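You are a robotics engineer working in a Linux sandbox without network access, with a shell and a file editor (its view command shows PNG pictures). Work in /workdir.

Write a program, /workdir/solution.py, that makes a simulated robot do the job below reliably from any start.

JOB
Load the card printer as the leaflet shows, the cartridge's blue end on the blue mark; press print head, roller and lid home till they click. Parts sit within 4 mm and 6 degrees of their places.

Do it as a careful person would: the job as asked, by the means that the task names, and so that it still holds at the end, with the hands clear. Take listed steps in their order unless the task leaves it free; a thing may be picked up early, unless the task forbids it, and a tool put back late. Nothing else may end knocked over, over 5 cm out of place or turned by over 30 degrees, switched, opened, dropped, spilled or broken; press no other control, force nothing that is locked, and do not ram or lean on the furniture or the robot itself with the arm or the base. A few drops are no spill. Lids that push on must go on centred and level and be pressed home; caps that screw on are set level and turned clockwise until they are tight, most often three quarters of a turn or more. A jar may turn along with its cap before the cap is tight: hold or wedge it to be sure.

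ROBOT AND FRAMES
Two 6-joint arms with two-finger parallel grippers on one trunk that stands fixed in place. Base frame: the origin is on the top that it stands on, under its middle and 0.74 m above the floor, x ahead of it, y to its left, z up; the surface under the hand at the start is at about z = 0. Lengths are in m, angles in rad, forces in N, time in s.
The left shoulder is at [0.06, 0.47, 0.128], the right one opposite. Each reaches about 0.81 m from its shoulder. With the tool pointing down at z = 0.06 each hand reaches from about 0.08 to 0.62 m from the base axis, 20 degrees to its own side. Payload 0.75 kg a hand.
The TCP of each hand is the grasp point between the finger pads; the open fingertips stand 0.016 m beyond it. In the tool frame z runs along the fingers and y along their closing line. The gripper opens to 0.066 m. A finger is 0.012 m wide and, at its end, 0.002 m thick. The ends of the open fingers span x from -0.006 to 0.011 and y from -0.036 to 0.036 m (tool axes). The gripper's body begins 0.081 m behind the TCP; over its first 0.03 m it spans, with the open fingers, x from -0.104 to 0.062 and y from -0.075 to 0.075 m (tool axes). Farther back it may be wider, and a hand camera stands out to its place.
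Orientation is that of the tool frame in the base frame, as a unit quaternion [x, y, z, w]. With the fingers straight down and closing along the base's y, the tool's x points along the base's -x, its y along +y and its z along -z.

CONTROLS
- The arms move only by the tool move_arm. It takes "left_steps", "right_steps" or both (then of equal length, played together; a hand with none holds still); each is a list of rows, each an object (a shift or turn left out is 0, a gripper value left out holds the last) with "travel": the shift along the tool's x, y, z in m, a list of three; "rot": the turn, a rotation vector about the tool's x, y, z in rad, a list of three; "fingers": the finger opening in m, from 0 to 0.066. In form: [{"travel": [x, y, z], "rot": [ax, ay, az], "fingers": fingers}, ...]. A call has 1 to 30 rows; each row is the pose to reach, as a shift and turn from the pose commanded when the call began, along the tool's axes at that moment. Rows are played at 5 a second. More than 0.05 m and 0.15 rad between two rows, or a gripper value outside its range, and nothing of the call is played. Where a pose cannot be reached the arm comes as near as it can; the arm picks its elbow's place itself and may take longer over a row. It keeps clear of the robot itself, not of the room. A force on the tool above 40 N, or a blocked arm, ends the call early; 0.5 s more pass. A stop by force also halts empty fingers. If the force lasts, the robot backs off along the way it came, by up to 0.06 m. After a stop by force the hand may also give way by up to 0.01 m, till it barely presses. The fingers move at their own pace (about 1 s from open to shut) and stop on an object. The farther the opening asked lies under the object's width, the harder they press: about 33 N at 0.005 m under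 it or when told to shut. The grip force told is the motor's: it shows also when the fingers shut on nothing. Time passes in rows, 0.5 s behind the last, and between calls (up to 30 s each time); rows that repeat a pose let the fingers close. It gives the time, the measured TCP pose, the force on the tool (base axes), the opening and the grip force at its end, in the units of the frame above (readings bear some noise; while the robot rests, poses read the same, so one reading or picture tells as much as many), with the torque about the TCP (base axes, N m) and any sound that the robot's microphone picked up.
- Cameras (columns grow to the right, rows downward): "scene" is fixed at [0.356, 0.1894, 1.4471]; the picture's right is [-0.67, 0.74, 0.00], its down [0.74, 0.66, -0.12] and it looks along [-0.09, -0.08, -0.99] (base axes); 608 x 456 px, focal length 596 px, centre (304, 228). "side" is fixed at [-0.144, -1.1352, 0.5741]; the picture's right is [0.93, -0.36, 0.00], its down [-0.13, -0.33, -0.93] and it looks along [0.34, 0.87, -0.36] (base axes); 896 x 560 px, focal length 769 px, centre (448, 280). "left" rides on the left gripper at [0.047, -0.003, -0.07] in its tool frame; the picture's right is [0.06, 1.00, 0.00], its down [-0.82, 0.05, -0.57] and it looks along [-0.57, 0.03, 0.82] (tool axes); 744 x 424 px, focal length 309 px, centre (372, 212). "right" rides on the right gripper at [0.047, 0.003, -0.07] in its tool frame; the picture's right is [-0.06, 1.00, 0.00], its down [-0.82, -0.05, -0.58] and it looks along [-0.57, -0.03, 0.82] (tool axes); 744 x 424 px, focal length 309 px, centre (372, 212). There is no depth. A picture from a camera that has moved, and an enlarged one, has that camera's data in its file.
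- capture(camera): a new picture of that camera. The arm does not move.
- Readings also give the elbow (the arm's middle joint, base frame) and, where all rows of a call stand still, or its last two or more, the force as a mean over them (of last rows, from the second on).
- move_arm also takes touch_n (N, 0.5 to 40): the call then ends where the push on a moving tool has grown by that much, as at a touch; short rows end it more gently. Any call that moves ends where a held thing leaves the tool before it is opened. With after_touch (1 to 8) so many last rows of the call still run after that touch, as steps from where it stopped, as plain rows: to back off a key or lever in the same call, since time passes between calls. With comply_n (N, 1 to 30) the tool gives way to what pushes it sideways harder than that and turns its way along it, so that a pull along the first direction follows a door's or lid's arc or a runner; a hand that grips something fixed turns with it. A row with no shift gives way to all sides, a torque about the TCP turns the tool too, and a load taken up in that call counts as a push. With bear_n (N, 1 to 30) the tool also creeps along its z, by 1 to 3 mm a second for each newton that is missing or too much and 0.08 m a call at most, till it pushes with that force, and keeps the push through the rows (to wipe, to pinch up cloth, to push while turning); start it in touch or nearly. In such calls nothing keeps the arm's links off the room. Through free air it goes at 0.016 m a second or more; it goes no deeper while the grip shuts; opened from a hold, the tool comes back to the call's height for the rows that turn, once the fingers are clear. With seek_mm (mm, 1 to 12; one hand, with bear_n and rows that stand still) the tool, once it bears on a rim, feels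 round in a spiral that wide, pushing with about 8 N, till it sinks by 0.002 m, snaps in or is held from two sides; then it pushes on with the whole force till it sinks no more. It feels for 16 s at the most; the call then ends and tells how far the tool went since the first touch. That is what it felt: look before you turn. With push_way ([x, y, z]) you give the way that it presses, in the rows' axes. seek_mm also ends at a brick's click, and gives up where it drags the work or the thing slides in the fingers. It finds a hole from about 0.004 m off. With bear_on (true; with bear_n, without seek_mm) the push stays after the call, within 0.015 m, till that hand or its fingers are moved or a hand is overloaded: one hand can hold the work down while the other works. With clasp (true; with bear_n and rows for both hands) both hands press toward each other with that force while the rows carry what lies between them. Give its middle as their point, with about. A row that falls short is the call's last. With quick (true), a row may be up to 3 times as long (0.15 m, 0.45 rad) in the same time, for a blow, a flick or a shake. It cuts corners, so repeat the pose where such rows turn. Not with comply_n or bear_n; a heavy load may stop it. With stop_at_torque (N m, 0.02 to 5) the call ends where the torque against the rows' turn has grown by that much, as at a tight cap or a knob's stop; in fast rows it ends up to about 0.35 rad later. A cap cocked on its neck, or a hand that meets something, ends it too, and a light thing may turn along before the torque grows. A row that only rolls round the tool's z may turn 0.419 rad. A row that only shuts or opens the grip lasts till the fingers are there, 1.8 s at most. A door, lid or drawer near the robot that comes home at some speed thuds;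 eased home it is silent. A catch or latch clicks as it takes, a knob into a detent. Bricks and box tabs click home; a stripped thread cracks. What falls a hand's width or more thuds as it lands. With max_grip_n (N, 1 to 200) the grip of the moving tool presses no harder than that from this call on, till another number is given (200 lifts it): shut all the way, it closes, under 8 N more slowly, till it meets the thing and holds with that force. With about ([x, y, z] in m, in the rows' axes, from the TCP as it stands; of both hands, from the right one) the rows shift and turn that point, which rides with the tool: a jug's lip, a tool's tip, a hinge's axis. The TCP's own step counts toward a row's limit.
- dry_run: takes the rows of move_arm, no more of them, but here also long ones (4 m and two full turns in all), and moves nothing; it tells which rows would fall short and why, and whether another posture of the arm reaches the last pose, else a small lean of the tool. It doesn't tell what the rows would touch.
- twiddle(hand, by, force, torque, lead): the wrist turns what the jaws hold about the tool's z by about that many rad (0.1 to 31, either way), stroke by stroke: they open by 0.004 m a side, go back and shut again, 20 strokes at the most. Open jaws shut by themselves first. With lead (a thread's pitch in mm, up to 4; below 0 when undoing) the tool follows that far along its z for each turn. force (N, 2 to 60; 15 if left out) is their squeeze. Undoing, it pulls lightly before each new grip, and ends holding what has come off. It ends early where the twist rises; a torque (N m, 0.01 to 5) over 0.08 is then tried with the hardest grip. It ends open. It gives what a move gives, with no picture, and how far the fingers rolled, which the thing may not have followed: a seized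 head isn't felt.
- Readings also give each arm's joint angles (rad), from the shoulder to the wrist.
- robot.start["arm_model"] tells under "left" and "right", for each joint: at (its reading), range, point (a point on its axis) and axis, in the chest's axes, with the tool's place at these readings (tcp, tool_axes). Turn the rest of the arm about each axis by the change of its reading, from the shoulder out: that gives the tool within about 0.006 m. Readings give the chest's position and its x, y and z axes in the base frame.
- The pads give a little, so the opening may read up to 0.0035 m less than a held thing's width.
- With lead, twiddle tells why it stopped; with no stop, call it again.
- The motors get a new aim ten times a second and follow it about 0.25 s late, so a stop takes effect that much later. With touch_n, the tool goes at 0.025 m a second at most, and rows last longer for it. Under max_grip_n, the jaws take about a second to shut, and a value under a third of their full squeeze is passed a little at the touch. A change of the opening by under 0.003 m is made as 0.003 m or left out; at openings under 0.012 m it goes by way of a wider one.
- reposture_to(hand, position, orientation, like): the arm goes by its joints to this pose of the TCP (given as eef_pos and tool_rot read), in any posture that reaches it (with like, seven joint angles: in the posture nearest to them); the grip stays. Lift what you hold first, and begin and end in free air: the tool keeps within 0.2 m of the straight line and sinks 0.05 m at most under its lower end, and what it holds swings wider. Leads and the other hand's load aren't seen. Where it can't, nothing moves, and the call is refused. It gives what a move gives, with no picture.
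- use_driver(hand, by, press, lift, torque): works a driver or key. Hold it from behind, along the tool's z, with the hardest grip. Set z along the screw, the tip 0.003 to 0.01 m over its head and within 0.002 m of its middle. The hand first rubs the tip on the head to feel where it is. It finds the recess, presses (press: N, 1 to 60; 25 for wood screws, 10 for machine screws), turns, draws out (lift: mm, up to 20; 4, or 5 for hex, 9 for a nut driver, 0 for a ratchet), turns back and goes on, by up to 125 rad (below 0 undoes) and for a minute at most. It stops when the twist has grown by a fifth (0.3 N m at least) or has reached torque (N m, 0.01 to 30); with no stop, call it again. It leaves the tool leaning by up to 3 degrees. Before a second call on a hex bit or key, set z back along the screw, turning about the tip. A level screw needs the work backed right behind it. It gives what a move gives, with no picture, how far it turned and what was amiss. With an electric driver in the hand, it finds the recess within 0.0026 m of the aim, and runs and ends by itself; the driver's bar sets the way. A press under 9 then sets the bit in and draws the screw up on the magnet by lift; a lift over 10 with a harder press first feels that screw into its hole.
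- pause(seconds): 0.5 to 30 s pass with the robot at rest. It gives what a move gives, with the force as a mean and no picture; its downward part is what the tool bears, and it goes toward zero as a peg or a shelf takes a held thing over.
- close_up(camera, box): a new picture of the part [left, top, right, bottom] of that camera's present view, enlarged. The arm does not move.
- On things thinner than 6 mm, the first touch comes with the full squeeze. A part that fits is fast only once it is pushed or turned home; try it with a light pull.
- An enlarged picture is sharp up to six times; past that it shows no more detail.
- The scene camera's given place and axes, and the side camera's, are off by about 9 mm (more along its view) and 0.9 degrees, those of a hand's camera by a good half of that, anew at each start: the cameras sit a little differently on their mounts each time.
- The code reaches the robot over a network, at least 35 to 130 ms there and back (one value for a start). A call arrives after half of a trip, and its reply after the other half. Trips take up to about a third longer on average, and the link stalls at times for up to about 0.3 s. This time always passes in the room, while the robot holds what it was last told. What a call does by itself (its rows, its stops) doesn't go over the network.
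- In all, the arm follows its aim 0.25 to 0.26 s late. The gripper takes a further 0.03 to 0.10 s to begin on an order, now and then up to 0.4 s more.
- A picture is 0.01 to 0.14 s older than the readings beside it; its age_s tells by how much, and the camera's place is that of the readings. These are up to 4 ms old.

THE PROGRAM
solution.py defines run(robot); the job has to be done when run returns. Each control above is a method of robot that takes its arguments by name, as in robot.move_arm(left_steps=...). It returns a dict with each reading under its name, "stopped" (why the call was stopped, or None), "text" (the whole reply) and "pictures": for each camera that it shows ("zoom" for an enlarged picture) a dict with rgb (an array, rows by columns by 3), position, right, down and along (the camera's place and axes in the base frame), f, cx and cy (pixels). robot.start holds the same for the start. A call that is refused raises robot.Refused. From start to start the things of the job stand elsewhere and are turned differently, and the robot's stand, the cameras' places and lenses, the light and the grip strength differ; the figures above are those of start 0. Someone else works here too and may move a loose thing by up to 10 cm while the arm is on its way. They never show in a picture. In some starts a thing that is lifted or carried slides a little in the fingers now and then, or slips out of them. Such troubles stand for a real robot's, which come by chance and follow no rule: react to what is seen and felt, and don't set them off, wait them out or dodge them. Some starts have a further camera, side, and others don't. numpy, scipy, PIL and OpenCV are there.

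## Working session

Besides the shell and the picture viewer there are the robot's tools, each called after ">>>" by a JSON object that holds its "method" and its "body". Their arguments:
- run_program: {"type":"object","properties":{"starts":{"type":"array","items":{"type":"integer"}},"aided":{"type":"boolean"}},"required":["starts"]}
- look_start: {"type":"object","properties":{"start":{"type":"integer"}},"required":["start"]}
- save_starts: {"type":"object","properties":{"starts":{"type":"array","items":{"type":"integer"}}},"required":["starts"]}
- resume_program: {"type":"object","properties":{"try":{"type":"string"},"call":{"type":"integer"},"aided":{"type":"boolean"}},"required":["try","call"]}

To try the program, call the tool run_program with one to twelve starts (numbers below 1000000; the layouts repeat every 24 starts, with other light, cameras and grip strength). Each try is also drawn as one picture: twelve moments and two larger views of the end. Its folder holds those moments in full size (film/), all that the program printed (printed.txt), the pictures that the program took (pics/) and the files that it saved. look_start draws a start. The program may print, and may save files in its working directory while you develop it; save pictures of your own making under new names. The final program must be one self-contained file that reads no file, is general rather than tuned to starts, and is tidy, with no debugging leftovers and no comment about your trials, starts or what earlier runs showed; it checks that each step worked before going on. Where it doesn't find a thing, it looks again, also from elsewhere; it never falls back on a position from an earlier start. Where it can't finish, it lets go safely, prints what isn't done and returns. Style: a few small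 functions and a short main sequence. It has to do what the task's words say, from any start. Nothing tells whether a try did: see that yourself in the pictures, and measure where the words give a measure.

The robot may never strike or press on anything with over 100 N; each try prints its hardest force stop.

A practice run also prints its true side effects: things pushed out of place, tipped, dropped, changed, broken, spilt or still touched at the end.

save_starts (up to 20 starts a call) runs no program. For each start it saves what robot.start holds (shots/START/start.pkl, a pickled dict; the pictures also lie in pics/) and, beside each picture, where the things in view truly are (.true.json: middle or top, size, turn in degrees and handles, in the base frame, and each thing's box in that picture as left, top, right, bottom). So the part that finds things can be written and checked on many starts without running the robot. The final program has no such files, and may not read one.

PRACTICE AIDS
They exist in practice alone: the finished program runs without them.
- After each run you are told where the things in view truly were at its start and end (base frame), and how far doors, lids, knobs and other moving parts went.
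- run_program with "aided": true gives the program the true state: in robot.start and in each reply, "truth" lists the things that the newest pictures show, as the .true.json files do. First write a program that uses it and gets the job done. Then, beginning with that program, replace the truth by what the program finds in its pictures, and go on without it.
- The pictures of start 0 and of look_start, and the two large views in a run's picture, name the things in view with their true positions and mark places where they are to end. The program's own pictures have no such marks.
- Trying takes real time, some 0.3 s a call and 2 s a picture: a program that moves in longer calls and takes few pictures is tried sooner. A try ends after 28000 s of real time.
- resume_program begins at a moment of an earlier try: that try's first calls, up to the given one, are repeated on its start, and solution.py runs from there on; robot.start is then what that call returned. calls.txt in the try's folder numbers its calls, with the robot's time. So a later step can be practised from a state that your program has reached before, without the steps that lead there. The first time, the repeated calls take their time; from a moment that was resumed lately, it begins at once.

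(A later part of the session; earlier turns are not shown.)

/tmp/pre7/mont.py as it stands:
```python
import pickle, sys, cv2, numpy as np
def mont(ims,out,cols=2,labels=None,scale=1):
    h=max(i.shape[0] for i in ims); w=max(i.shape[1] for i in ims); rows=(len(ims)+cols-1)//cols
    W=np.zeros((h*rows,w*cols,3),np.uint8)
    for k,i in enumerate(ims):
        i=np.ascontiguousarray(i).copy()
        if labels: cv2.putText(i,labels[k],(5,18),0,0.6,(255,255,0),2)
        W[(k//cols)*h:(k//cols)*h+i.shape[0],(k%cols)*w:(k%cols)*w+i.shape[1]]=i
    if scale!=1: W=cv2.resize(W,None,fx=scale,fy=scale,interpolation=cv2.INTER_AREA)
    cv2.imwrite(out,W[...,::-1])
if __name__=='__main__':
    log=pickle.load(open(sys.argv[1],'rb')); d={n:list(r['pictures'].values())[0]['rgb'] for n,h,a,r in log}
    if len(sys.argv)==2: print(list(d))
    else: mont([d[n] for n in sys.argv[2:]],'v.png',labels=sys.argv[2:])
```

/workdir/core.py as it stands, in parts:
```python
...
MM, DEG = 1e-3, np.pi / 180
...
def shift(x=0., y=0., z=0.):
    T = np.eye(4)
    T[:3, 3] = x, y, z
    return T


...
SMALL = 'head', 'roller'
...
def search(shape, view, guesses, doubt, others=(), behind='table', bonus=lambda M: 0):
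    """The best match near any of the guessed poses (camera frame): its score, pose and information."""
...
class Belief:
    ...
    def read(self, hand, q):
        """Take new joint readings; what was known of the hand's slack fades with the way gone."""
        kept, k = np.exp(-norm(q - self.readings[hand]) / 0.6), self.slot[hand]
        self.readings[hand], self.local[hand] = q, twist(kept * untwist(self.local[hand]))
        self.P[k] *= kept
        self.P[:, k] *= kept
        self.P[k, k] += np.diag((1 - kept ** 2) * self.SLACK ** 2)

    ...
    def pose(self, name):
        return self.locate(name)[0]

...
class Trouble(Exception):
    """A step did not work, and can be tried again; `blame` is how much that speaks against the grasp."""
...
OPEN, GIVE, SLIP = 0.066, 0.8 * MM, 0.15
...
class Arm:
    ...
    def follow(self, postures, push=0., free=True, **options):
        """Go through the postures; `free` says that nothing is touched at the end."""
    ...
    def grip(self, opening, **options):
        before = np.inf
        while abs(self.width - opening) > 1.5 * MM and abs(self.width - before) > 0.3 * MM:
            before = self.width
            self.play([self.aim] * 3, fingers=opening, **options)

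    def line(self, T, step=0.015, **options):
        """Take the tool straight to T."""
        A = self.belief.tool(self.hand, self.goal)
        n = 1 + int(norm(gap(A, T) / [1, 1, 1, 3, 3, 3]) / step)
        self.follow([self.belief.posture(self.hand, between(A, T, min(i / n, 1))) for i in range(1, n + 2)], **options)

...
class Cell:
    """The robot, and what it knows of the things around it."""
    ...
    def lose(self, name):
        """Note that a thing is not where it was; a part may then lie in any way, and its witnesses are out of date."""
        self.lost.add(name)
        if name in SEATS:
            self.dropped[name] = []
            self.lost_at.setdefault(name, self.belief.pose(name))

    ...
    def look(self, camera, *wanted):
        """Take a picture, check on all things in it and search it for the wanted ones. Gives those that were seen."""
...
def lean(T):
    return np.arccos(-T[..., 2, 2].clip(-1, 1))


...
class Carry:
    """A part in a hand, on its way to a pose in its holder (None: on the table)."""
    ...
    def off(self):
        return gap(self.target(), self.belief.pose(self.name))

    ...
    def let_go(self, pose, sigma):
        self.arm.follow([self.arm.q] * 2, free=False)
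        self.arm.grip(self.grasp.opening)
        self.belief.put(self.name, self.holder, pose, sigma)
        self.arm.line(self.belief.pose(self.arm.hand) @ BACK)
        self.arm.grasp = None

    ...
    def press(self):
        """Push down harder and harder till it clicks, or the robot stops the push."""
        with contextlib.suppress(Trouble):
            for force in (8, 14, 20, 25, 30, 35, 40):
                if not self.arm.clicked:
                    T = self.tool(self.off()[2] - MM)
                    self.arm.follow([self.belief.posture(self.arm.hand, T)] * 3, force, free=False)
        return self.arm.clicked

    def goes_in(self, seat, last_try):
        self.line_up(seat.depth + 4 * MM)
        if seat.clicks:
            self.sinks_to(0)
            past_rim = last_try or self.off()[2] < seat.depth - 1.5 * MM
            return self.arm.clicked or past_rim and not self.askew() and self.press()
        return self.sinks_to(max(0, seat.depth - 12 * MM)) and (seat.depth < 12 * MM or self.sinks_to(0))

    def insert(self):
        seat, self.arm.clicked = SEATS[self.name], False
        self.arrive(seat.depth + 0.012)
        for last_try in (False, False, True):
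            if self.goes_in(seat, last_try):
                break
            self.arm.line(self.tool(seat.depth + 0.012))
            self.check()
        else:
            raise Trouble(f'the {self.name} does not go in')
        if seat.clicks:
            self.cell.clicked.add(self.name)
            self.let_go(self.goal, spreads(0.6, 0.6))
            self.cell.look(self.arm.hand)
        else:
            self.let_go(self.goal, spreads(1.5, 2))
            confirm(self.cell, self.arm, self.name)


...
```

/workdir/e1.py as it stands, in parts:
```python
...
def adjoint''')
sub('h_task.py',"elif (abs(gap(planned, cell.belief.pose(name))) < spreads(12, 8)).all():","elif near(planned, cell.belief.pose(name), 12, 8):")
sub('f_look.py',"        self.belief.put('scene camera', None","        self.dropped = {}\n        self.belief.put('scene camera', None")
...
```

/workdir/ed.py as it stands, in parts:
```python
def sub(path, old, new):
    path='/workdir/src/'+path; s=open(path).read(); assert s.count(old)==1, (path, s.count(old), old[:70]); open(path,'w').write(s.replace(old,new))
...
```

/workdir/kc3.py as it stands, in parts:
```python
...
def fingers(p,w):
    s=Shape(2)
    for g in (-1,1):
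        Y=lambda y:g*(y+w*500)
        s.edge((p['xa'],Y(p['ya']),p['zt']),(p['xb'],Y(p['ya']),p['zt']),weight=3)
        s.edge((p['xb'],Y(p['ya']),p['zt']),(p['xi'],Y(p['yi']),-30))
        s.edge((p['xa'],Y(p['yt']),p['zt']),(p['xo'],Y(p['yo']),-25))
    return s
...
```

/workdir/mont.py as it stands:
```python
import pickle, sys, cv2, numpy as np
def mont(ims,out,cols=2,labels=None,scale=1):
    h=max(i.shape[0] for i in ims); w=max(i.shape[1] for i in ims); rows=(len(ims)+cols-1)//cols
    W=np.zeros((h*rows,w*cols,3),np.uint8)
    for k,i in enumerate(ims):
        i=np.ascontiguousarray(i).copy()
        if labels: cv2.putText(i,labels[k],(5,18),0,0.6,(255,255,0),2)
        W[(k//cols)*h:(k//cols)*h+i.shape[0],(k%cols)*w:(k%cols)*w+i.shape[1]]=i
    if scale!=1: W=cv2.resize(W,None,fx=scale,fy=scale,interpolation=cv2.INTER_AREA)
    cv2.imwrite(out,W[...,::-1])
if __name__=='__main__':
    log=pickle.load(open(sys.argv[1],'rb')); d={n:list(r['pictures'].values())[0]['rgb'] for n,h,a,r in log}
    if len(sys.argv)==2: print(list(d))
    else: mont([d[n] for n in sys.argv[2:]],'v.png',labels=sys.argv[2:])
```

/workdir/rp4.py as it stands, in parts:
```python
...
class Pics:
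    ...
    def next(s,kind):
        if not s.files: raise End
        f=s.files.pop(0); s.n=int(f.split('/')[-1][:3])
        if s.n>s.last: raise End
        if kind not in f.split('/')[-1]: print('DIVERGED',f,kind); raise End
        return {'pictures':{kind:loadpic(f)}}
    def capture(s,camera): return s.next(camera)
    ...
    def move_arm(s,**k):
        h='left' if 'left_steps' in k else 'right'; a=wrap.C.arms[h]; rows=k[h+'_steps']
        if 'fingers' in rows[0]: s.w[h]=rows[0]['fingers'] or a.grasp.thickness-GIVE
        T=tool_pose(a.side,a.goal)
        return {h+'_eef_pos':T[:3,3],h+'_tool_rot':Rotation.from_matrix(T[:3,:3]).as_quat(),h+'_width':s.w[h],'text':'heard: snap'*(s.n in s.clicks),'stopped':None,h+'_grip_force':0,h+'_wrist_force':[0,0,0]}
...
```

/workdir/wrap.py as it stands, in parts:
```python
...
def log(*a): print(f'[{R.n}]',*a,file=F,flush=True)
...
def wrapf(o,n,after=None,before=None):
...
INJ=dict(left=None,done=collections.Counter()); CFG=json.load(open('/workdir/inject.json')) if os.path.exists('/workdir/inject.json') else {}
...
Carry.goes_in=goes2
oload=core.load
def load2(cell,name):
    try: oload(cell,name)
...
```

```bash
cd /workdir && timeout 550 python3 rp4.py runs/054_start980958 128 2>&1 | tail -60 | cut -c1-230; cmp core.py solution.py
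```

```text
[57]   touch push 0.0 lag (-0.0 0.0 -0.0 0.0 -0.0 -0.0) F (0 0 0)
[57]   touch push 0.0 lag (0.0 -0.0 -0.0 0.0 0.0 -0.0) F (0 0 0)
[57]   touch push 0.0 lag (0.0 0.0 0.0 0.0 0.0 0.0) F (0 0 0)
[57]   touch push 0.0 lag (-0.0 -0.0 0.0 0.0 0.0 -0.0) F (0 0 0)
[57] LET_GO
[57]   touch push 0.0 lag (-0.0 0.0 0.0 -0.0 -0.0 -0.0) F (0 0 0)
[57]   grip 46 -> 46.0 0N
[67]  look12 left pac66/2 ?hea73d0 hea66/0 
[67] STATE
[67] DRAW_NEAR
[67]   grip 66 -> 66.0 0N
[71]  look13 left pri66/2 car55/2 pac!34/2 lea41/0 ?hea69d1 hea64/5 
[71] PLAN head left 28  lean 10>10 (0.53 0.42) > seat t=0
[71]   grip 66 -> 66.0 0N
[75]  look14 left pri58/2 car69/2 hop60/3 pac49/1 wei78/6 
[79]  look15 left pac71/2 ?hea71d2 hea69/1 
[79] PICK_UP
[79]   grip 46 -> 46.0 0N
[83]  look16 left hea61/3 
[83]   settle (-0.0 -0.0 0.0 -0.0 0.0 0.0) 0 calls
[83]   grip 0 -> 27.2 0N
[83] INSERT
[88]  look17 left H:hea pac72/1  inhand (0.0 0.0 0.0 0.0 0.0 0.0)
[92]  look18 left H:hea pri54/1 rol65/1 car60/2 hop60/1 pac48/0 lea78/0  inhand (-0.9 0.0 5.0 0.0 0.0 0.0) off (2.2 0.5 62.9 -0.2 -0.3 -0.2)
[94]  look19 left H:hea pri55/1 rol64/1 car51/0  inhand (-0.9 0.0 5.0 0.0 0.0 0.0) off (-0.6 -2.5 21.4 -0.4 -0.1 -0.1)
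[94]   settle (-0.0 0.0 -0.0 0.0 0.0 -0.0) 0 calls
[102]  look20 left H:hea pri55/1 rol64/1  inhand (-0.9 0.0 5.0 0.0 0.0 0.0) off (-1.1 0.5 11.6 -0.2 0.3 -0.0)
[102]   settle (-0.0 0.0 -0.0 0.0 0.0 -0.0) 0 calls
[105]  look21 left H:hea pri55/0 rol64/1 car48/4  inhand (-0.9 0.0 5.0 0.0 0.0 0.0) off (-0.4 -0.2 13.0 -0.2 -0.1 -0.0)
[105]   line_up -> None off (-0.4 -0.2 13.0 -0.2 -0.1 -0.0)
[105]   touch push 0.0 lag (-0.0 0.0 0.0 0.0 0.0 -0.0) F (0 0 0)
[108]  look22 left H:hea pri52/0 rol62/1  inhand (-0.9 0.0 5.0 0.0 0.0 0.0) off (0.5 -2.0 4.8 -0.4 -0.3 -0.2)
[108]   touch push 0.0 lag (0.0 -0.0 -0.0 0.0 0.0 -0.0) F (0 0 0)
[110]  look23 left H:hea pri54/1 rol62/1  inhand (-0.9 0.0 5.0 0.0 0.0 0.0) off (1.7 -2.4 5.0 -0.6 -0.1 -0.1)
[110]   touch push 0.0 lag (0.0 -0.0 0.0 -0.0 0.0 0.0) F (0 0 0)
[112]  look24 left H:hea pri54/1 rol62/1  inhand (-0.9 0.0 5.0 0.0 0.0 0.0) off (1.5 -3.8 4.9 -1.0 -0.2 0.1)
[112]   sinks_to -> False off (1.5 -3.8 4.9 -1.0 -0.2 0.1)
[112]   touch push 8 lag (-0.0 0.0 -0.0 0.0 0.0 -0.0) F (0 0 0)
[112]   touch push 14 lag (0.0 0.0 0.0 0.0 0.0 0.0) F (0 0 0)
[112]   touch push 20 lag (0.0 -0.0 0.0 -0.0 -0.0 -0.0) F (0 0 0)
[112]   touch push 25 lag (-0.0 -0.0 0.0 -0.0 -0.0 -0.0) F (0 0 0)
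[112]   touch push 30 lag (0.0 0.0 0.0 -0.0 -0.0 0.0) F (0 0 0)
[112]   touch push 35 lag (0.0 0.0 -0.0 -0.0 -0.0 -0.0) F (0 0 0)
[112]   touch push 40 lag (-0.0 0.0 0.0 -0.0 -0.0 0.0) F (0 0 0)
[112]   press -> False off (-0.0 0.0 -2.1 0.0 0.0 -0.0)
[121]  look25 left H:hea pri52/0 rol65/0 car50/2  inhand (-0.9 0.0 5.0 0.0 0.0 0.0) off (0.7 0.0 13.2 0.4 0.7 -0.0)
[121]   settle (-0.0 0.0 -0.0 0.0 -0.0 -0.0) 0 calls
[126]  look26 left H:hea pri52/0 rol63/0  inhand (-0.9 0.0 5.0 0.0 0.0 0.0) off (-0.8 -0.6 12.5 -0.3 0.1 0.2)
[126]   line_up -> None off (-0.8 -0.6 12.5 -0.3 0.1 0.2)
[126]   touch push 0.0 lag (0.0 0.0 0.0 0.0 -0.0 0.0) F (0 0 0)
[128]  look27 left H:hea pri51/1 rol63/0  inhand (-0.9 0.0 5.0 0.0 0.0 0.0) off (-3.4 0.0 -2.5 -0.0 0.7 -0.6)
[128]   sinks_to -> True off (-3.4 0.0 -2.5 -0.0 0.7 -0.6)
[128]   touch push 8 lag (-0.0 0.0 0.0 0.0 -0.0 0.0) F (0 0 0)
[128]   touch push 14 lag (-0.0 -0.0 -0.0 -0.0 -0.0 -0.0) F (0 0 0)
[128]   touch push 20 lag (0.0 -0.0 -0.0 -0.0 -0.0 0.0) F (0 0 0)
[128]   touch push 25 lag (0.0 -0.0 -0.0 -0.0 -0.0 0.0) F (0 0 0)
[128]   touch push 30 lag (-0.0 0.0 -0.0 -0.0 0.0 0.0) F (0 0 0)
[128]   touch push 35 lag (0.0 -0.0 -0.0 -0.0 0.0 -0.0) F (0 0 0)
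[128]   touch push 40 lag (0.0 0.0 0.0 0.0 0.0 0.0) F (0 0 0)
[128]   press -> False off (-0.0 0.0 -9.6 0.0 -0.0 -0.0)
```

```bash
cd /workdir && cat > st3.py <<'E'
import glob,re,sys,collections,numpy as np
rows=collections.defaultdict(list); seen=collections.defaultdict(list)
for f in sorted(glob.glob('runs/0[3-9]*/trace.txt')):
    if f[5:8]<(sys.argv[1] if len(sys.argv)>1 else '033'): continue
    L=open(f).read().split('\n')
    idx=[i for i,l in enumerate(L) if ' PLAN ' in l]+[len(L)]
    for a,b in zip(idx,idx[1:]):
        m=re.search(r'PLAN (head|roller|lid) (\w+) (\d+) .*lean (\d+)>(\d+).*> seat',L[a])
        seg=L[a:b]
        if not m: continue
        for i,l in enumerate(seg):
            if 'sinks_to ->' in l:
                o=np.array(re.search(r'off \((.*)\)',l)[1].split(),float)
                nxt=next((x for x in seg[i+1:] if 'press ->' in x or 'LET_GO' in x or 'line_up' in x),'')
                rows[m[1],m[3]].append((round(float(np.hypot(*o[:2])),1),float(o[2]),'ok' if 'True' in nxt else 'early' if 'LET_GO' in nxt else 'BAD '+f[5:-10]))
            if 'LET_GO' in l:
                lk=next((x for x in seg[i+1:] if ' look' in x),'')
                s=re.search(r' '+m[1][:3]+r'(!?\d+)/',lk)
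                seen[m[1],m[3]].append(s[1] if s else '-')
for k,v in rows.items(): print(k,len(v),'\n  by lateral',sorted(v)[::-1][:14],'\n  by height',sorted(v,key=lambda x:-x[1])[:14],'\n  bad',[x for x in v if 'BAD' in x[2]])
for k,v in seen.items(): print(k,' '.join(sorted(v)))
E
python3 st3.py; grep -n "^PAD" core.py; grep -n -A22 "PLAN head.*seat" runs/038_start111/trace.txt | tail -3; grep -n -B12 -A6 "grip 46 -> 32.8" runs/038_start111/trace.txt | cut -c1-200; ls -d runs/*777770 runs/*622539
```

```text
('head', '12') 46 
  by lateral [(1.9, -1.0, 'ok'), (1.7, -0.9, 'ok'), (1.2, 1.1, 'ok'), (1.2, 0.3, 'ok'), (1.0, -1.1, 'ok'), (0.9, 0.7, 'ok'), (0.9, 0.0, 'ok'), (0.9, -0.2, 'ok'), (0.9, -0.2, 'ok'), (0.9, -1.2, 'ok'), (0.8, 2.7, 'ok'), (0.8, 1.8, 'ok'), (0.8, 0.8, 'ok'), (0.7, -0.3, 'ok')] 
  by height [(0.3, 4.4, 'ok'), (0.8, 2.7, 'ok'), (0.5, 2.4, 'ok'), (0.8, 1.8, 'ok'), (1.2, 1.1, 'ok'), (0.3, 1.0, 'ok'), (0.8, 0.8, 'ok'), (0.5, 0.7, 'ok'), (0.9, 0.7, 'ok'), (0.2, 0.7, 'ok'), (0.5, 0.5, 'ok'), (0.6, 0.4, 'ok'), (0.6, 0.3, 'ok'), (1.2, 0.3, 'ok')] 
  bad []
('roller', '28') 68 
  by lateral [(2.3, 3.9, 'ok'), (1.8, -0.6, 'ok'), (1.6, 1.0, 'ok'), (1.4, 5.0, 'ok'), (1.4, -0.3, 'ok'), (1.4, -0.8, 'ok'), (1.3, 2.3, 'ok'), (1.3, 0.3, 'ok'), (1.2, 0.7, 'ok'), (1.2, 0.3, 'ok'), (1.2, -0.1, 'ok'), (1.2, -0.3, 'ok'), (1.1, 1.2, 'ok'), (1.1, 0.5, 'ok')] 
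  by height [(1.4, 5.0, 'ok'), (2.3, 3.9, 'ok'), (0.8, 2.9, 'ok'), (1.0, 2.8, 'ok'), (0.6, 2.4, 'ok'), (1.3, 2.3, 'ok'), (0.7, 1.9, 'ok'), (0.6, 1.9, 'ok'), (1.1, 1.2, 'ok'), (0.8, 1.1, 'ok'), (1.6, 1.0, 'ok'), (0.4, 0.9, 'ok'), (1.2, 0.7, 'ok'), (1.1, 0.5, 'ok')] 
  bad []
('lid', '12') 67 
  by lateral [(2.0, 1.7, 'ok'), (1.9, 0.6, 'ok'), (1.7, 0.2, 'ok'), (1.6, 1.1, 'ok'), (1.5, 0.7, 'ok'), (1.4, 0.8, 'ok'), (1.4, 0.8, 'ok'), (1.3, 0.6, 'ok'), (1.2, 2.7, 'ok'), (1.1, 1.6, 'ok'), (1.1, 0.9, 'ok'), (1.1, 0.5, 'ok'), (1.1, 0.5, 'ok'), (1.1, 0.2, 'ok')] 
  by height [(0.9, 2.9, 'ok'), (1.2, 2.7, 'ok'), (0.7, 2.3, 'ok'), (2.0, 1.7, 'ok'), (1.1, 1.6, 'ok'), (0.4, 1.5, 'ok'), (0.2, 1.3, 'ok'), (0.7, 1.2, 'ok'), (0.8, 1.1, 'ok'), (1.0, 1.1, 'ok'), (0.3, 1.1, 'ok'), (1.6, 1.1, 'ok'), (0.3, 1.1, 'ok'), (0.5, 1.1, 'ok')] 
  bad []
('head', '28') 23 
  by lateral [(2.3, 1.0, 'ok'), (1.5, -0.6, 'ok'), (1.1, 2.1, 'ok'), (0.9, -0.4, 'ok'), (0.9, -0.6, 'ok'), (0.8, 3.4, 'ok'), (0.7, 0.4, 'ok'), (0.7, -0.4, 'ok'), (0.7, -0.9, 'ok'), (0.6, 0.4, 'ok'), (0.6, -1.0, 'ok'), (0.6, -1.7, 'ok'), (0.5, 0.2, 'ok'), (0.5, -0.9, 'ok')] 
  by height [(0.8, 3.4, 'ok'), (1.1, 2.1, 'ok'), (2.3, 1.0, 'ok'), (0.7, 0.4, 'ok'), (0.6, 0.4, 'ok'), (0.5, 0.2, 'ok'), (0.4, 0.2, 'ok'), (0.4, -0.1, 'ok'), (0.1, -0.3, 'ok'), (0.7, -0.4, 'ok'), (0.9, -0.4, 'ok'), (1.5, -0.6, 'ok'), (0.9, -0.6, 'ok'), (0.4, -0.8, 'ok')] 
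  bad []
('head', '12') 62 63 65 65 65 66 66 66 66 66 66 66 67 67 67 67 68 68 68 68 68 68 69 69 69 69 69 69 69 70 70 71 71 71 71 71 72 73 73 74 75 75 75 75 77 78
('roller', '28') 60 61 61 62 62 62 62 63 63 63 63 63 63 64 64 64 64 64 64 65 65 65 65 65 65 66 66 66 66 66 66 66 66 66 67 67 67 67 68 68 68 68 69 69 69 69 70 70 70 70 70 70 70 71 71 72 72 73 73 73 73 73 73 73 73 74 75 76
('lid', '12') 56 56 56 58 59 59 59 59 60 60 60 60 60 61 61 61 61 61 61 61 61 61 61 62 62 62 62 62 62 62 63 63 63 63 63 63 63 63 63 63 64 64 64 65 65 65 65 66 67 67 67 67 67 67 67 67 68 68 69 70 70 70 70 70 71 71 72
('head', '28') 66 67 71 73 74 75 76 78 79 80 80 80 81 82 82 82 82 82 82 82 82 82 85
132:PAD = shift(3.5 * MM, 0, 13 * MM)
69-[100]   touch push 14 lag (-0.3 1.0 0.8 0.2 -0.1 0.2) F (2 2 18)
70-[101]   TEXT  ['heard: snap']
71-[101]   touch push 20 lag (-0.0 0.6 -0.1 -0.0 -0.1 0.2) F (-1 -2 21)
63-[96]  look25 right H:hea pri47/2 pac77/1  inhand (0.7 -0.0 -0.6 -0.0 -0.1 0.0) off (-0.4 -0.2 11.2 -0.2 -0.2 -0.1) true (-1 -0 13) -91 1 ERR (-2 3 3) tilt 1/0
64-[96]   line_up -> None off (-0.4 -0.2 11.2 -0.2 -0.2 -0.1)
65-[97]   touch push 0.0 lag (-0.6 0.6 1.0 -0.0 -0.2 0.1) F (2 2 3)
66-[98]  look26 right H:hea pri48/1  inhand (0.7 -0.0 -0.6 -0.0 -0.1 0.0) off (-0.4 0.2 0.2 -0.1 -0.3 0.2) true (-1 -0 1) -90 1 ERR (-2 2 2) tilt 1/0
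67-[98]   sinks_to -> True off (-0.4 0.2 0.2 -0.1 -0.3 0.2)
68-[99]   touch push 8 lag (-0.4 0.7 -1.1 -0.0 -0.1 0.3) F (2 2 12)
69-[100]   touch push 14 lag (-0.3 1.0 0.8 0.2 -0.1 0.2) F (2 2 18)
70-[101]   TEXT  ['heard: snap']
71-[101]   touch push 20 lag (-0.0 0.6 -0.1 -0.0 -0.1 0.2) F (-1 -2 21)
72-[101]   press -> True off (0.0 0.6 -3.2 -0.0 -0.1 0.2)
73-[101] LET_GO
74-[102]   touch push 0.0 lag (0.0 -0.0 0.3 -0.2 0.1 0.2) F (-3 -7 4)
75:[104]   grip 46 -> 32.8 0.0N
76-[106]  look27 right pri51/0 hea74/3 pac74/1 
77-[106] SEATED head t=201.6
78-[106] STATE
79-[106] PLAN roller left 28  lean 10>10 (0.30 0.20) > (0.49 0.38) tilt 90 t=201.6
80-[108]   grip 66 -> 65.9 0.1N
81-[110]  look28 left pri63/1 rol70/0 hop44/1 pac72/1  err (-2 2 -0) tilt 90/90
runs/039_start777770
runs/048_start622539
runs/049_start622539
```

```bash
cd /workdir && cat > solution.py <<'E'
def run(robot):
    def go(z=0.,f=None,n=3,**k):
        r=robot.move_arm(left_steps=[{'travel':[0,0,z*(i+1)/n]}|({} if f is None else {'fingers':f}) for i in range(n)],**k)
        print('z',z,'f',f,'->',r['time'],r['left_width'],r['left_grip_force'],r['left_eef_pos'],r['left_wrist_force'],r['stopped'],[l for l in r['text'].split('\n') if 'heard' in l or 'open' in l]); return r
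    print(robot.start['left_width'],robot.start['left_eef_pos'],robot.start['left_wrist_force'])
    w0=robot.start['left_width']
    robot.capture(camera='left')
    go(f=.046); w=go(f=.046)['left_width']
    robot.capture(camera='left')
    go(f=(w+w0)/2); go()
    robot.capture(camera='left')
    for _ in range(3): go(-.008); robot.capture(camera='left')
    go(f=.046); robot.capture(camera='left')
    go(-.04); robot.capture(camera='left')
E
```

```text
(no output)
```

>>> {"method": "resume_program", "body": {"try": "054_start980958", "call": 146}}

```text
start 980958: the program ran to its end; ended at 360 s after 17 calls; force stops 3, the hardest at 47 N; side effects: none; picture: runs/056_start980958/film.png
truly, at the start (base frame, m): ribbon cartridge middle [0.406, 0.221, 0.031], turned -82.0 degrees; card hopper middle [0.16, -0.06, 0.028], turned -50.0 degrees; blank card pack middle [0.335, 0.377, 0.015], turned -159.0 degrees; card weight middle [0.267, 0.206, 0.017], turned -17.0 degrees; print head middle [0.137, 0.201, 0.012], turned -127.0 degrees; cleaning roller middle [0.177, 0.107, 0.01], turned -179.0 degrees; printer lid middle [0.33, -0.398, 0.028], turned -120.0 degrees; card printer middle [0.355, -0.065, 0.053], turned -90.0 degrees; card printer leaflet middle [0.569, -0.119, 0.133], turned -91.0 degrees
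truly, at the end (base frame, m): ribbon cartridge middle [0.406, 0.221, 0.031], turned -82.0 degrees; card hopper middle [0.16, -0.06, 0.028], turned -50.0 degrees; blank card pack middle [0.335, 0.377, 0.015], turned -159.0 degrees; card weight middle [0.267, 0.206, 0.017], turned -17.0 degrees; print head middle [0.23, 0.0, 0.015], turned 178.0 degrees; cleaning roller middle [0.177, 0.107, 0.01], turned -179.0 degrees; printer lid middle [0.33, -0.398, 0.028], turned -120.0 degrees; card printer middle [0.355, -0.065, 0.053], turned -90.0 degrees; card printer leaflet middle [0.569, -0.119, 0.133], turned -91.0 degrees
0.0271 [0.2257, -0.0025, 0.0289] [-2.5, 9.1, -0.3]
z 0.0 f 0.046 -> 349.2 0.0315 0.0 [0.2255, -0.0039, 0.0297] [-2.2, 6.5, 0.2] None []
z 0.0 f 0.046 -> 350.4 0.0315 0.0 [0.2255, -0.0039, 0.0297] [-1.9, 7.1, 1.2] None []
z 0.0 f 0.0293 -> 351.9 0.0279 0.9 [0.2254, -0.0035, 0.0297] [-2.7, 9.3, -0.3] None []
z 0.0 f None -> 353.1 0.0279 1.2 [0.2254, -0.0035, 0.0297] [-3.4, 9.3, -0.6] None []
z -0.008 f None -> 354.4 0.0279 1.5 [0.2252, -0.0021, 0.0309] [-1.4, 6.3, -2.9] None []
z -0.008 f None -> 355.7 0.0279 0.9 [0.2251, -0.0018, 0.035] [-1.0, 2.6, -3.1] None []
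z -0.008 f None -> 357.0 0.0279 1.1 [0.2233, -0.0008, 0.0373] [0.8, -0.3, -5.7] None []
z 0.0 f 0.046 -> 358.5 0.046 0.0 [0.2231, -0.0018, 0.0396] [0.5, 0.8, -3.1] None []
z -0.04 f None -> 359.8 0.046 0.0 [0.2158, -0.0019, 0.078] [0.9, -0.7, -4.7] None []
```

```bash
cd /workdir && cp solution.py probe_rel.py; cp cand_d.py solution.py; ls -d runs/055*; cat runs/055*/printed.txt; ls runs/055*/pics | grep png
```

```text
ls: cannot access 'runs/055*': No such file or directory
cat: 'runs/055*/printed.txt': No such file or directory
ls: cannot access 'runs/055*/pics': No such file or directory
```

```bash
cd /workdir && cmp solution.py cand_d.py; python3 - <<'E'
import cv2,glob
from mont import mont
d='runs/056_start980958'
fs=sorted(glob.glob(d+'/pics/*_left.png'))[-8:]
ims=[];ls=[]
for f in fs:
    im=cv2.imread(f)[...,::-1]
    im=(255*(im/255.)**.6).astype('uint8')[70:260,220:530]
    ims.append(cv2.resize(im,None,fx=1.6,fy=1.6,interpolation=cv2.INTER_CUBIC));ls.append(f.split('/')[-1])
mont(ims,'v.png',3,ls)
E
```

```text
(no output)
```

View /workdir/v.png

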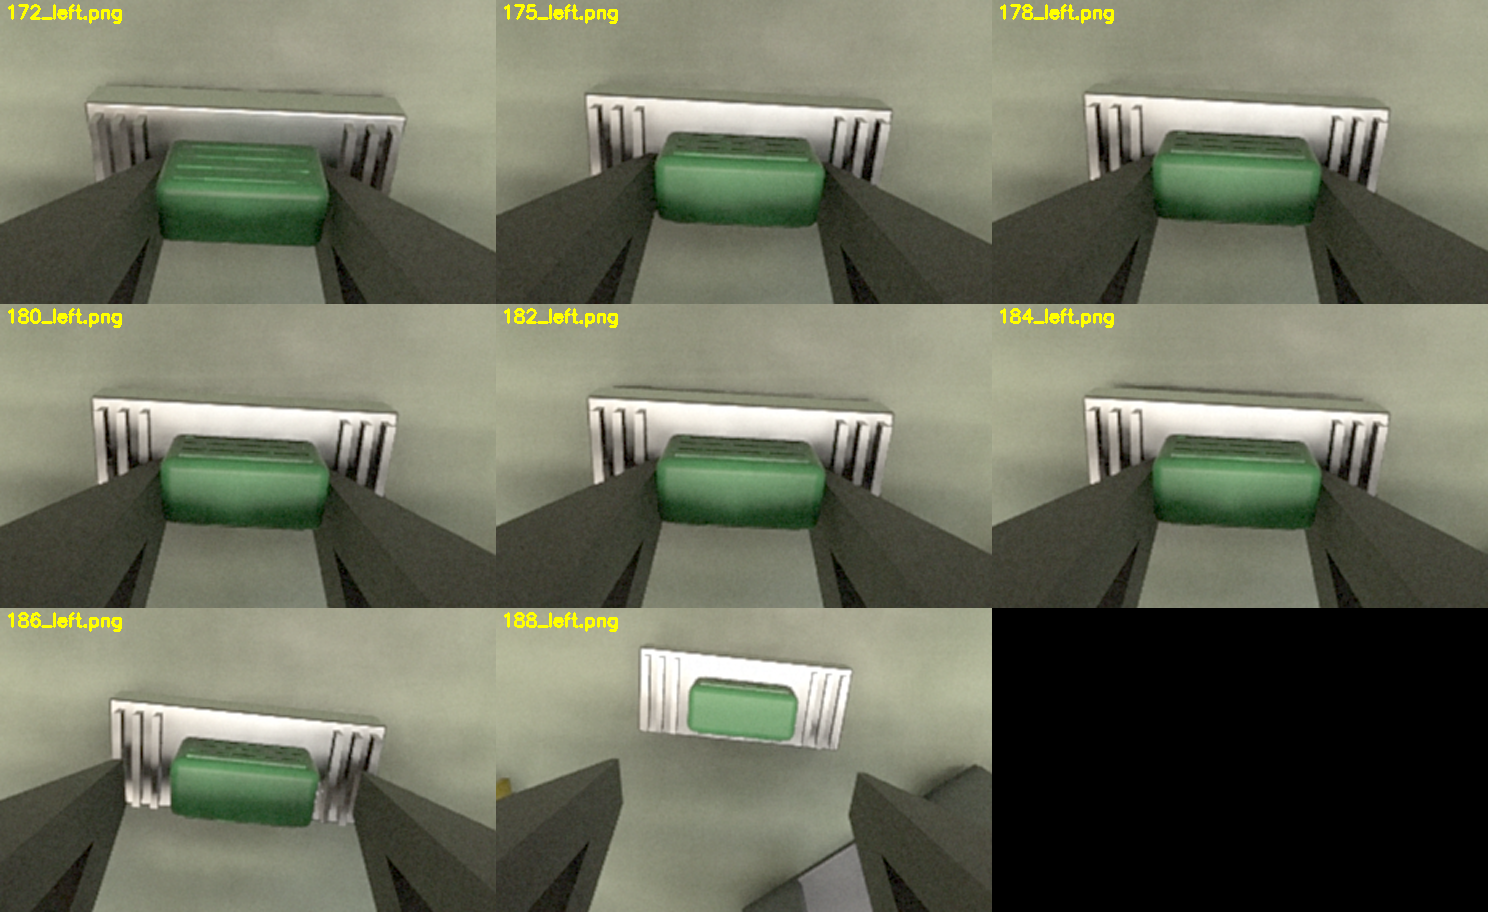

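```bash
cd /workdir && sed 's/    go(f=(w+w0)\/2); go()/    w=go(f=0.)["left_width"]; go(f=w+.003); go()/' probe_rel.py > solution.py; grep -n "f=0\." solution.py
```

```text
10:    w=go(f=0.)["left_width"]; go(f=w+.003); go()
```

>>> {"method": "resume_program", "body": {"try": "054_start980958", "call": 146}}

```text
start 980958: the program ran to its end; ended at 362 s after 18 calls; force stops 0; side effects: none; picture: runs/057_start980958/film.png
truly, at the start (base frame, m): ribbon cartridge middle [0.406, 0.221, 0.031], turned -82.0 degrees; card hopper middle [0.16, -0.06, 0.028], turned -50.0 degrees; blank card pack middle [0.335, 0.377, 0.015], turned -159.0 degrees; card weight middle [0.267, 0.206, 0.017], turned -17.0 degrees; print head middle [0.137, 0.201, 0.012], turned -127.0 degrees; cleaning roller middle [0.177, 0.107, 0.01], turned -179.0 degrees; printer lid middle [0.33, -0.398, 0.028], turned -120.0 degrees; card printer middle [0.355, -0.065, 0.053], turned -90.0 degrees; card printer leaflet middle [0.569, -0.119, 0.133], turned -91.0 degrees
truly, at the end (base frame, m): ribbon cartridge middle [0.406, 0.221, 0.031], turned -82.0 degrees; card hopper middle [0.16, -0.06, 0.028], turned -50.0 degrees; blank card pack middle [0.335, 0.377, 0.015], turned -159.0 degrees; card weight middle [0.267, 0.206, 0.017], turned -17.0 degrees; print head middle [0.235, -0.001, 0.015], turned 179.0 degrees; cleaning roller middle [0.177, 0.107, 0.01], turned -179.0 degrees; printer lid middle [0.33, -0.398, 0.028], turned -120.0 degrees; card printer middle [0.355, -0.065, 0.053], turned -90.0 degrees; card printer leaflet middle [0.569, -0.119, 0.133], turned -91.0 degrees
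0.0271 [0.2257, -0.0025, 0.0289] [-2.5, 9.1, -0.3]
z 0.0 f 0.046 -> 349.2 0.0315 0.0 [0.2255, -0.0039, 0.0297] [-2.2, 6.5, 0.2] None []
z 0.0 f 0.046 -> 350.4 0.0315 0.0 [0.2255, -0.0039, 0.0297] [-1.9, 7.1, 1.2] None []
z 0.0 f 0.0 -> 351.9 0.0271 30.9 [0.2254, -0.0034, 0.0298] [-2.6, 9.2, -0.3] None []
z 0.0 f 0.0301 -> 353.6 0.0313 0.0 [0.2256, -0.0037, 0.0298] [-2.6, 6.8, -0.3] None []
z 0.0 f None -> 354.8 0.0313 0.0 [0.2256, -0.0036, 0.0298] [-2.1, 7.3, 0.0] None []
z -0.008 f None -> 356.1 0.0313 0.1 [0.2259, -0.0034, 0.0336] [-1.9, 6.4, -0.5] None []
z -0.008 f None -> 357.4 0.0313 0.0 [0.2253, -0.0026, 0.0341] [0.6, -1.8, -3.2] None []
z -0.008 f None -> 358.7 0.0313 0.2 [0.2235, -0.0012, 0.0395] [0.7, -1.4, -4.1] None []
z 0.0 f 0.046 -> 360.2 0.0462 0.1 [0.2224, -0.0012, 0.0398] [0.6, 1.8, -5.3] None []
z -0.04 f None -> 361.5 0.0462 0.1 [0.2175, -0.0027, 0.0783] [0.1, -1.1, -5.0] None []
```

```bash
cd /workdir && cp cand_d.py solution.py; ls runs | tail -3
```

```text
056_start980958
057_start980958
rp
```

```bash
cd /workdir && cmp solution.py cand_d.py; grep -H -E "grip [1-9][0-9] -> " runs/0[3-9]*/trace.txt | awk '{o=$3; w=$5; if (o-w>2) print}' | head -20; grep -h -E "grip [1-9][0-9] -> " runs/0[3-9]*/trace.txt | wc -l
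python3 - <<'E'
import cv2,glob,re
from mont import mont
ims=[];ls=[]
for d in ['runs/039_start777770','runs/048_start622539']:
    fs=[f for f in sorted(glob.glob(d+'/pics/*.png')) if re.search('left|right',f)][8:38:2]
    for f in fs:
        im=cv2.imread(f)[...,::-1]
        ims.append((255*(im/255.)**.6).astype('uint8')[60:270,200:550]);ls.append(d[-6:-3]+' '+f.split('/')[-1][:5])
mont(ims,'v.png',5,ls)
E
```

```text
runs/038_start111/trace.txt:[104]   grip 46 -> 32.8 0.0N
3287
```

View /workdir/v.png

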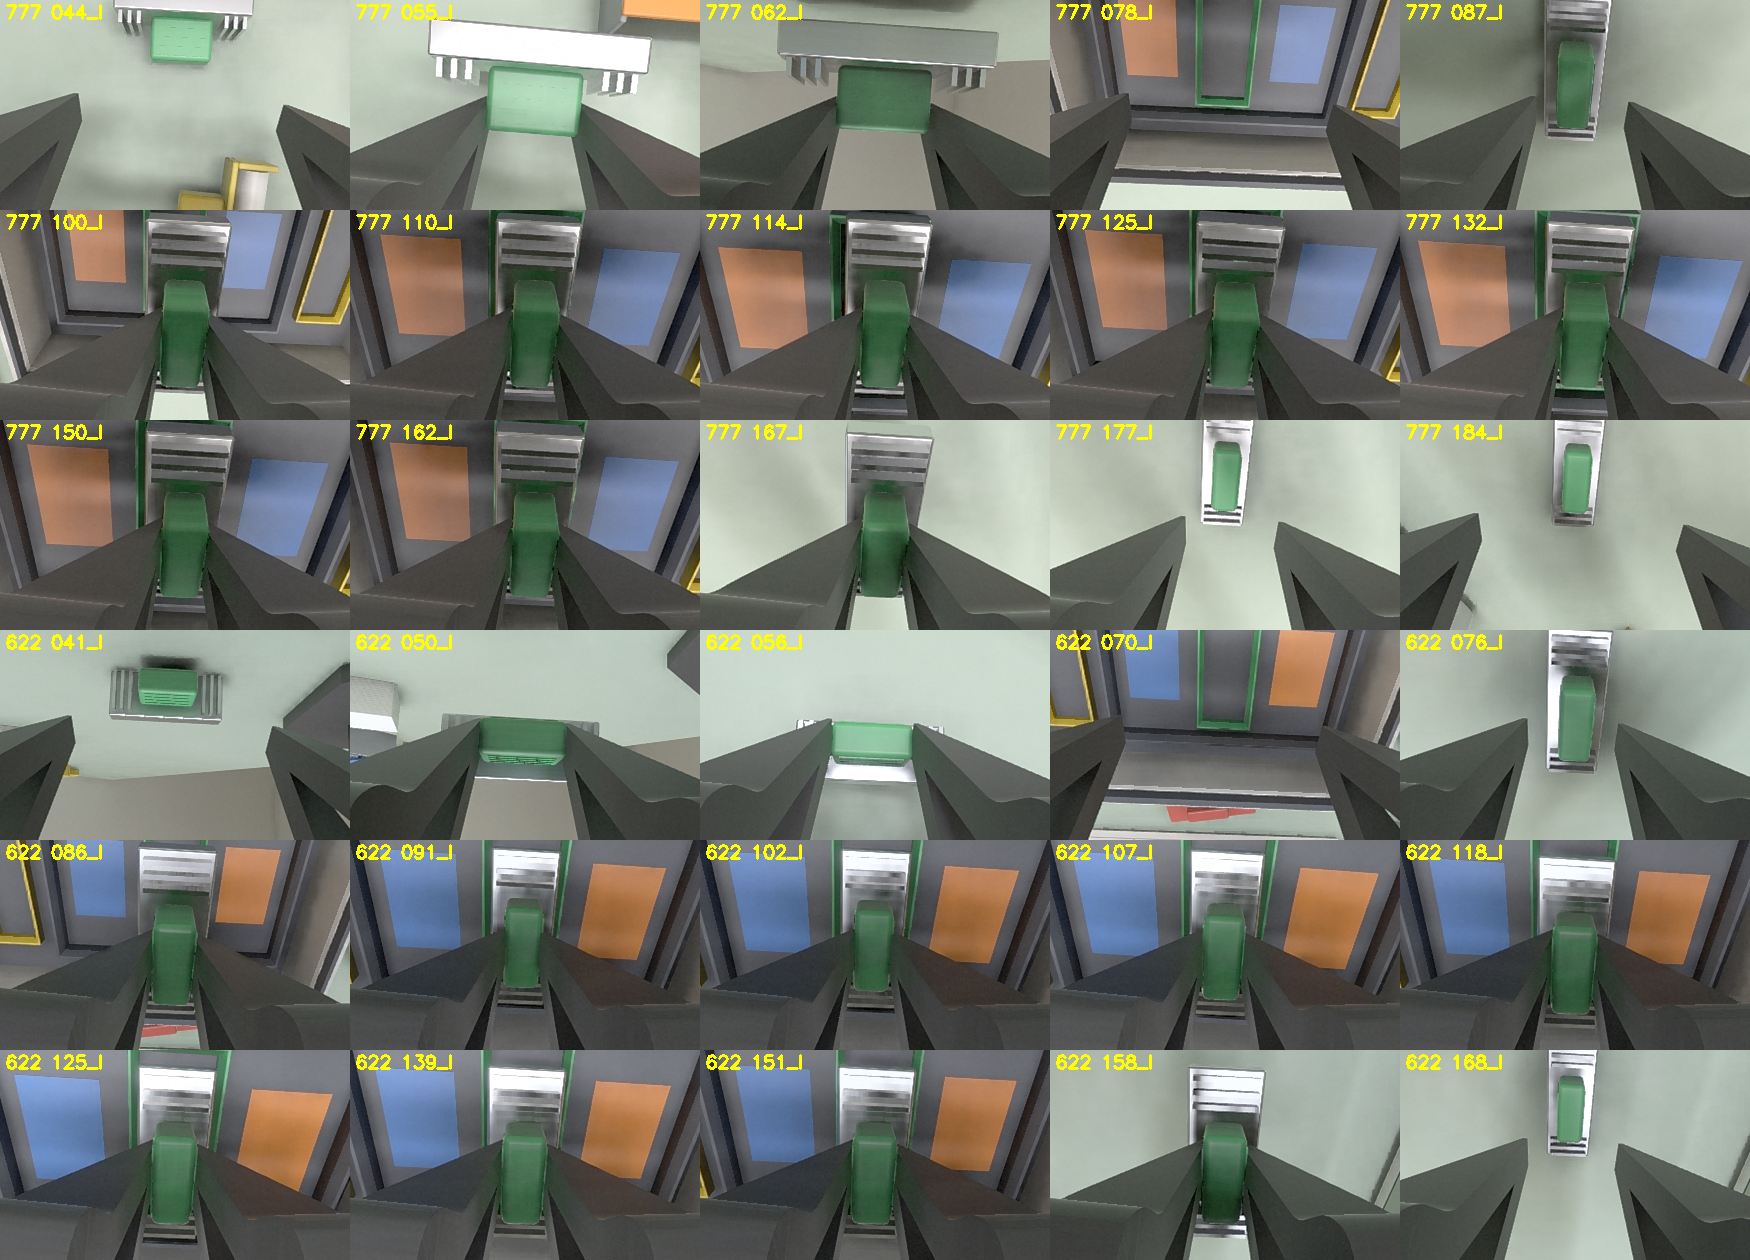

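```bash
cd /workdir && python3 - <<'E'
from ed import *
sub('e_arm.py','''    def line(self, T, step=0.015, **options):''','''    def release(self):
        """Open the fingers. If their backs catch in the part, they are drawn out of it barely open."""
        for _ in range(3):
            self.grip(self.grasp.opening)
            if self.width > self.grasp.opening - 3 * MM:
                return
            self.grip(0.)
            self.grip(self.width + 3 * MM)
            self.line(self.belief.pose(self.hand) @ shift(z=-9 * MM), 3 * MM, free=False)
        self.grip(0.)
        raise Trouble(f'the fingers are caught in the {self.grasp.part}')

    def line(self, T, step=0.015, **options):''')
sub('e_arm.py','self.grip(self.width + 3 * MM)','self.grip(min(self.width + 3 * MM, OPEN))')
sub('h_task.py','''        self.arm.grip(self.grasp.opening)
        self.belief.put''','''        self.arm.release()
        self.belief.put''')
sub('h_task.py','''force, free=False)
        return self.arm.clicked
''','''force, free=False)
        if self.name in SMALL and not self.arm.clicked:
            raise Trouble(f'the {self.name} does not click, and may have swung in the fingers')
        return self.arm.clicked
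''')
sub('h_task.py','''self.off()[2] < seat.depth - 1.5 * MM
''','''self.off()[2] < seat.depth - 1.5 * MM and norm(self.off()[:2]) < 3 * MM
''')
sub('h_task.py','''            self.cell.look(self.arm.hand)
        else:''','''            if self.name not in self.cell.look(self.arm.hand):
                self.cell.lose(self.name)
        else:''')
s=open('wrap.py').read()
s=s.replace('oload=core.load\n','''def b_letgo(c,*a,**k):
    arm=c.arm
    if CFG.get('wedge') and c.name=='head' and abs(c.grasp.thickness-.028)<.002 and lean(c.belief.pose(arm.hand))<25*DEG and c.goal[2,2]>.9:
        log('INJECT wedge'); arm.follow([arm.q]*2,free=False); arm.grip(arm.width+3*MM); arm.line(shift(z=-11*MM)@c.belief.pose(arm.hand),3*MM,free=False); arm.grip(0.)
    if c.holder and c.name in CFG.get('unseen',{}) and not INJ['done']['un'+c.name] and random.random()<CFG['unseen'][c.name]: INJ['done']['un'+c.name]+=1; INJ['blind']=c.name; log('INJECT unseen',c.name)
wrapf(Carry,'let_go',None,b_letgo)
ocheck=Cell.check_on
def check2(c,n,v):
    if INJ.get('blind')==n: INJ['blind']=None; return False
    return ocheck(c,n,v)
Cell.check_on=check2
ogoes3=Carry.goes_in
def goes3(c,seat,last):
    if c.name in CFG.get('rim',{}) and not INJ['done']['rim'+c.name]:
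        INJ['done']['rim'+c.name]+=1
        if random.random()<CFG['rim'][c.name]: c.aside=shift(0,random.choice([-6,6])*MM); log('INJECT rim')
    return ogoes3(c,seat,last)
Carry.goes_in=goes3
oload=core.load
''')
open('wrap.py','w').write(s)
E
python3 -c "import dev"; diff cand_d.py core.py; cat build.py; awk 'length>120' core.py | wc -l
echo '{"cap":5000,"wedge":1,"unseen":{"head":0.4,"roller":0.4,"lid":0.4},"rim":{"head":0.4,"roller":0.3}}' > inject.json; cp stub.py solution.py; python3 -c "import wrap"; cat solution.py
```

```text
848a849,860
>     def release(self):
>         """Open the fingers. If their backs catch in the part, they are drawn out of it barely open."""
>         for _ in range(3):
>             self.grip(self.grasp.opening)
>             if self.width > self.grasp.opening - 3 * MM:
>                 return
>             self.grip(0.)
>             self.grip(min(self.width + 3 * MM, OPEN))
>             self.line(self.belief.pose(self.hand) @ shift(z=-9 * MM), 3 * MM, free=False)
>         self.grip(0.)
>         raise Trouble(f'the fingers are caught in the {self.grasp.part}')
> 
1736c1748
<         self.arm.grip(self.grasp.opening)
---
>         self.arm.release()
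1790a1803,1804
>         if self.name in SMALL and not self.arm.clicked:
>             raise Trouble(f'the {self.name} does not click, and may have swung in the fingers')
1797c1811
<             past_rim = last_try or self.off()[2] < seat.depth - 1.5 * MM
---
>             past_rim = last_try or self.off()[2] < seat.depth - 1.5 * MM and norm(self.off()[:2]) < 3 * MM
1814c1828,1829
<             self.cell.look(self.arm.hand)
---
>             if self.name not in self.cell.look(self.arm.hand):
>                 self.cell.lose(self.name)
import glob,os
parts=sorted(glob.glob('/workdir/src/[a-z]_*.py'))
t=f'/workdir/core.tmp{os.getpid()}'
open(t,'w').write('\n\n'.join(open(p).read() for p in parts))
os.replace(t,'/workdir/core.py')
0
import sys; sys.path.insert(0,'/workdir')
from wrap import run
```

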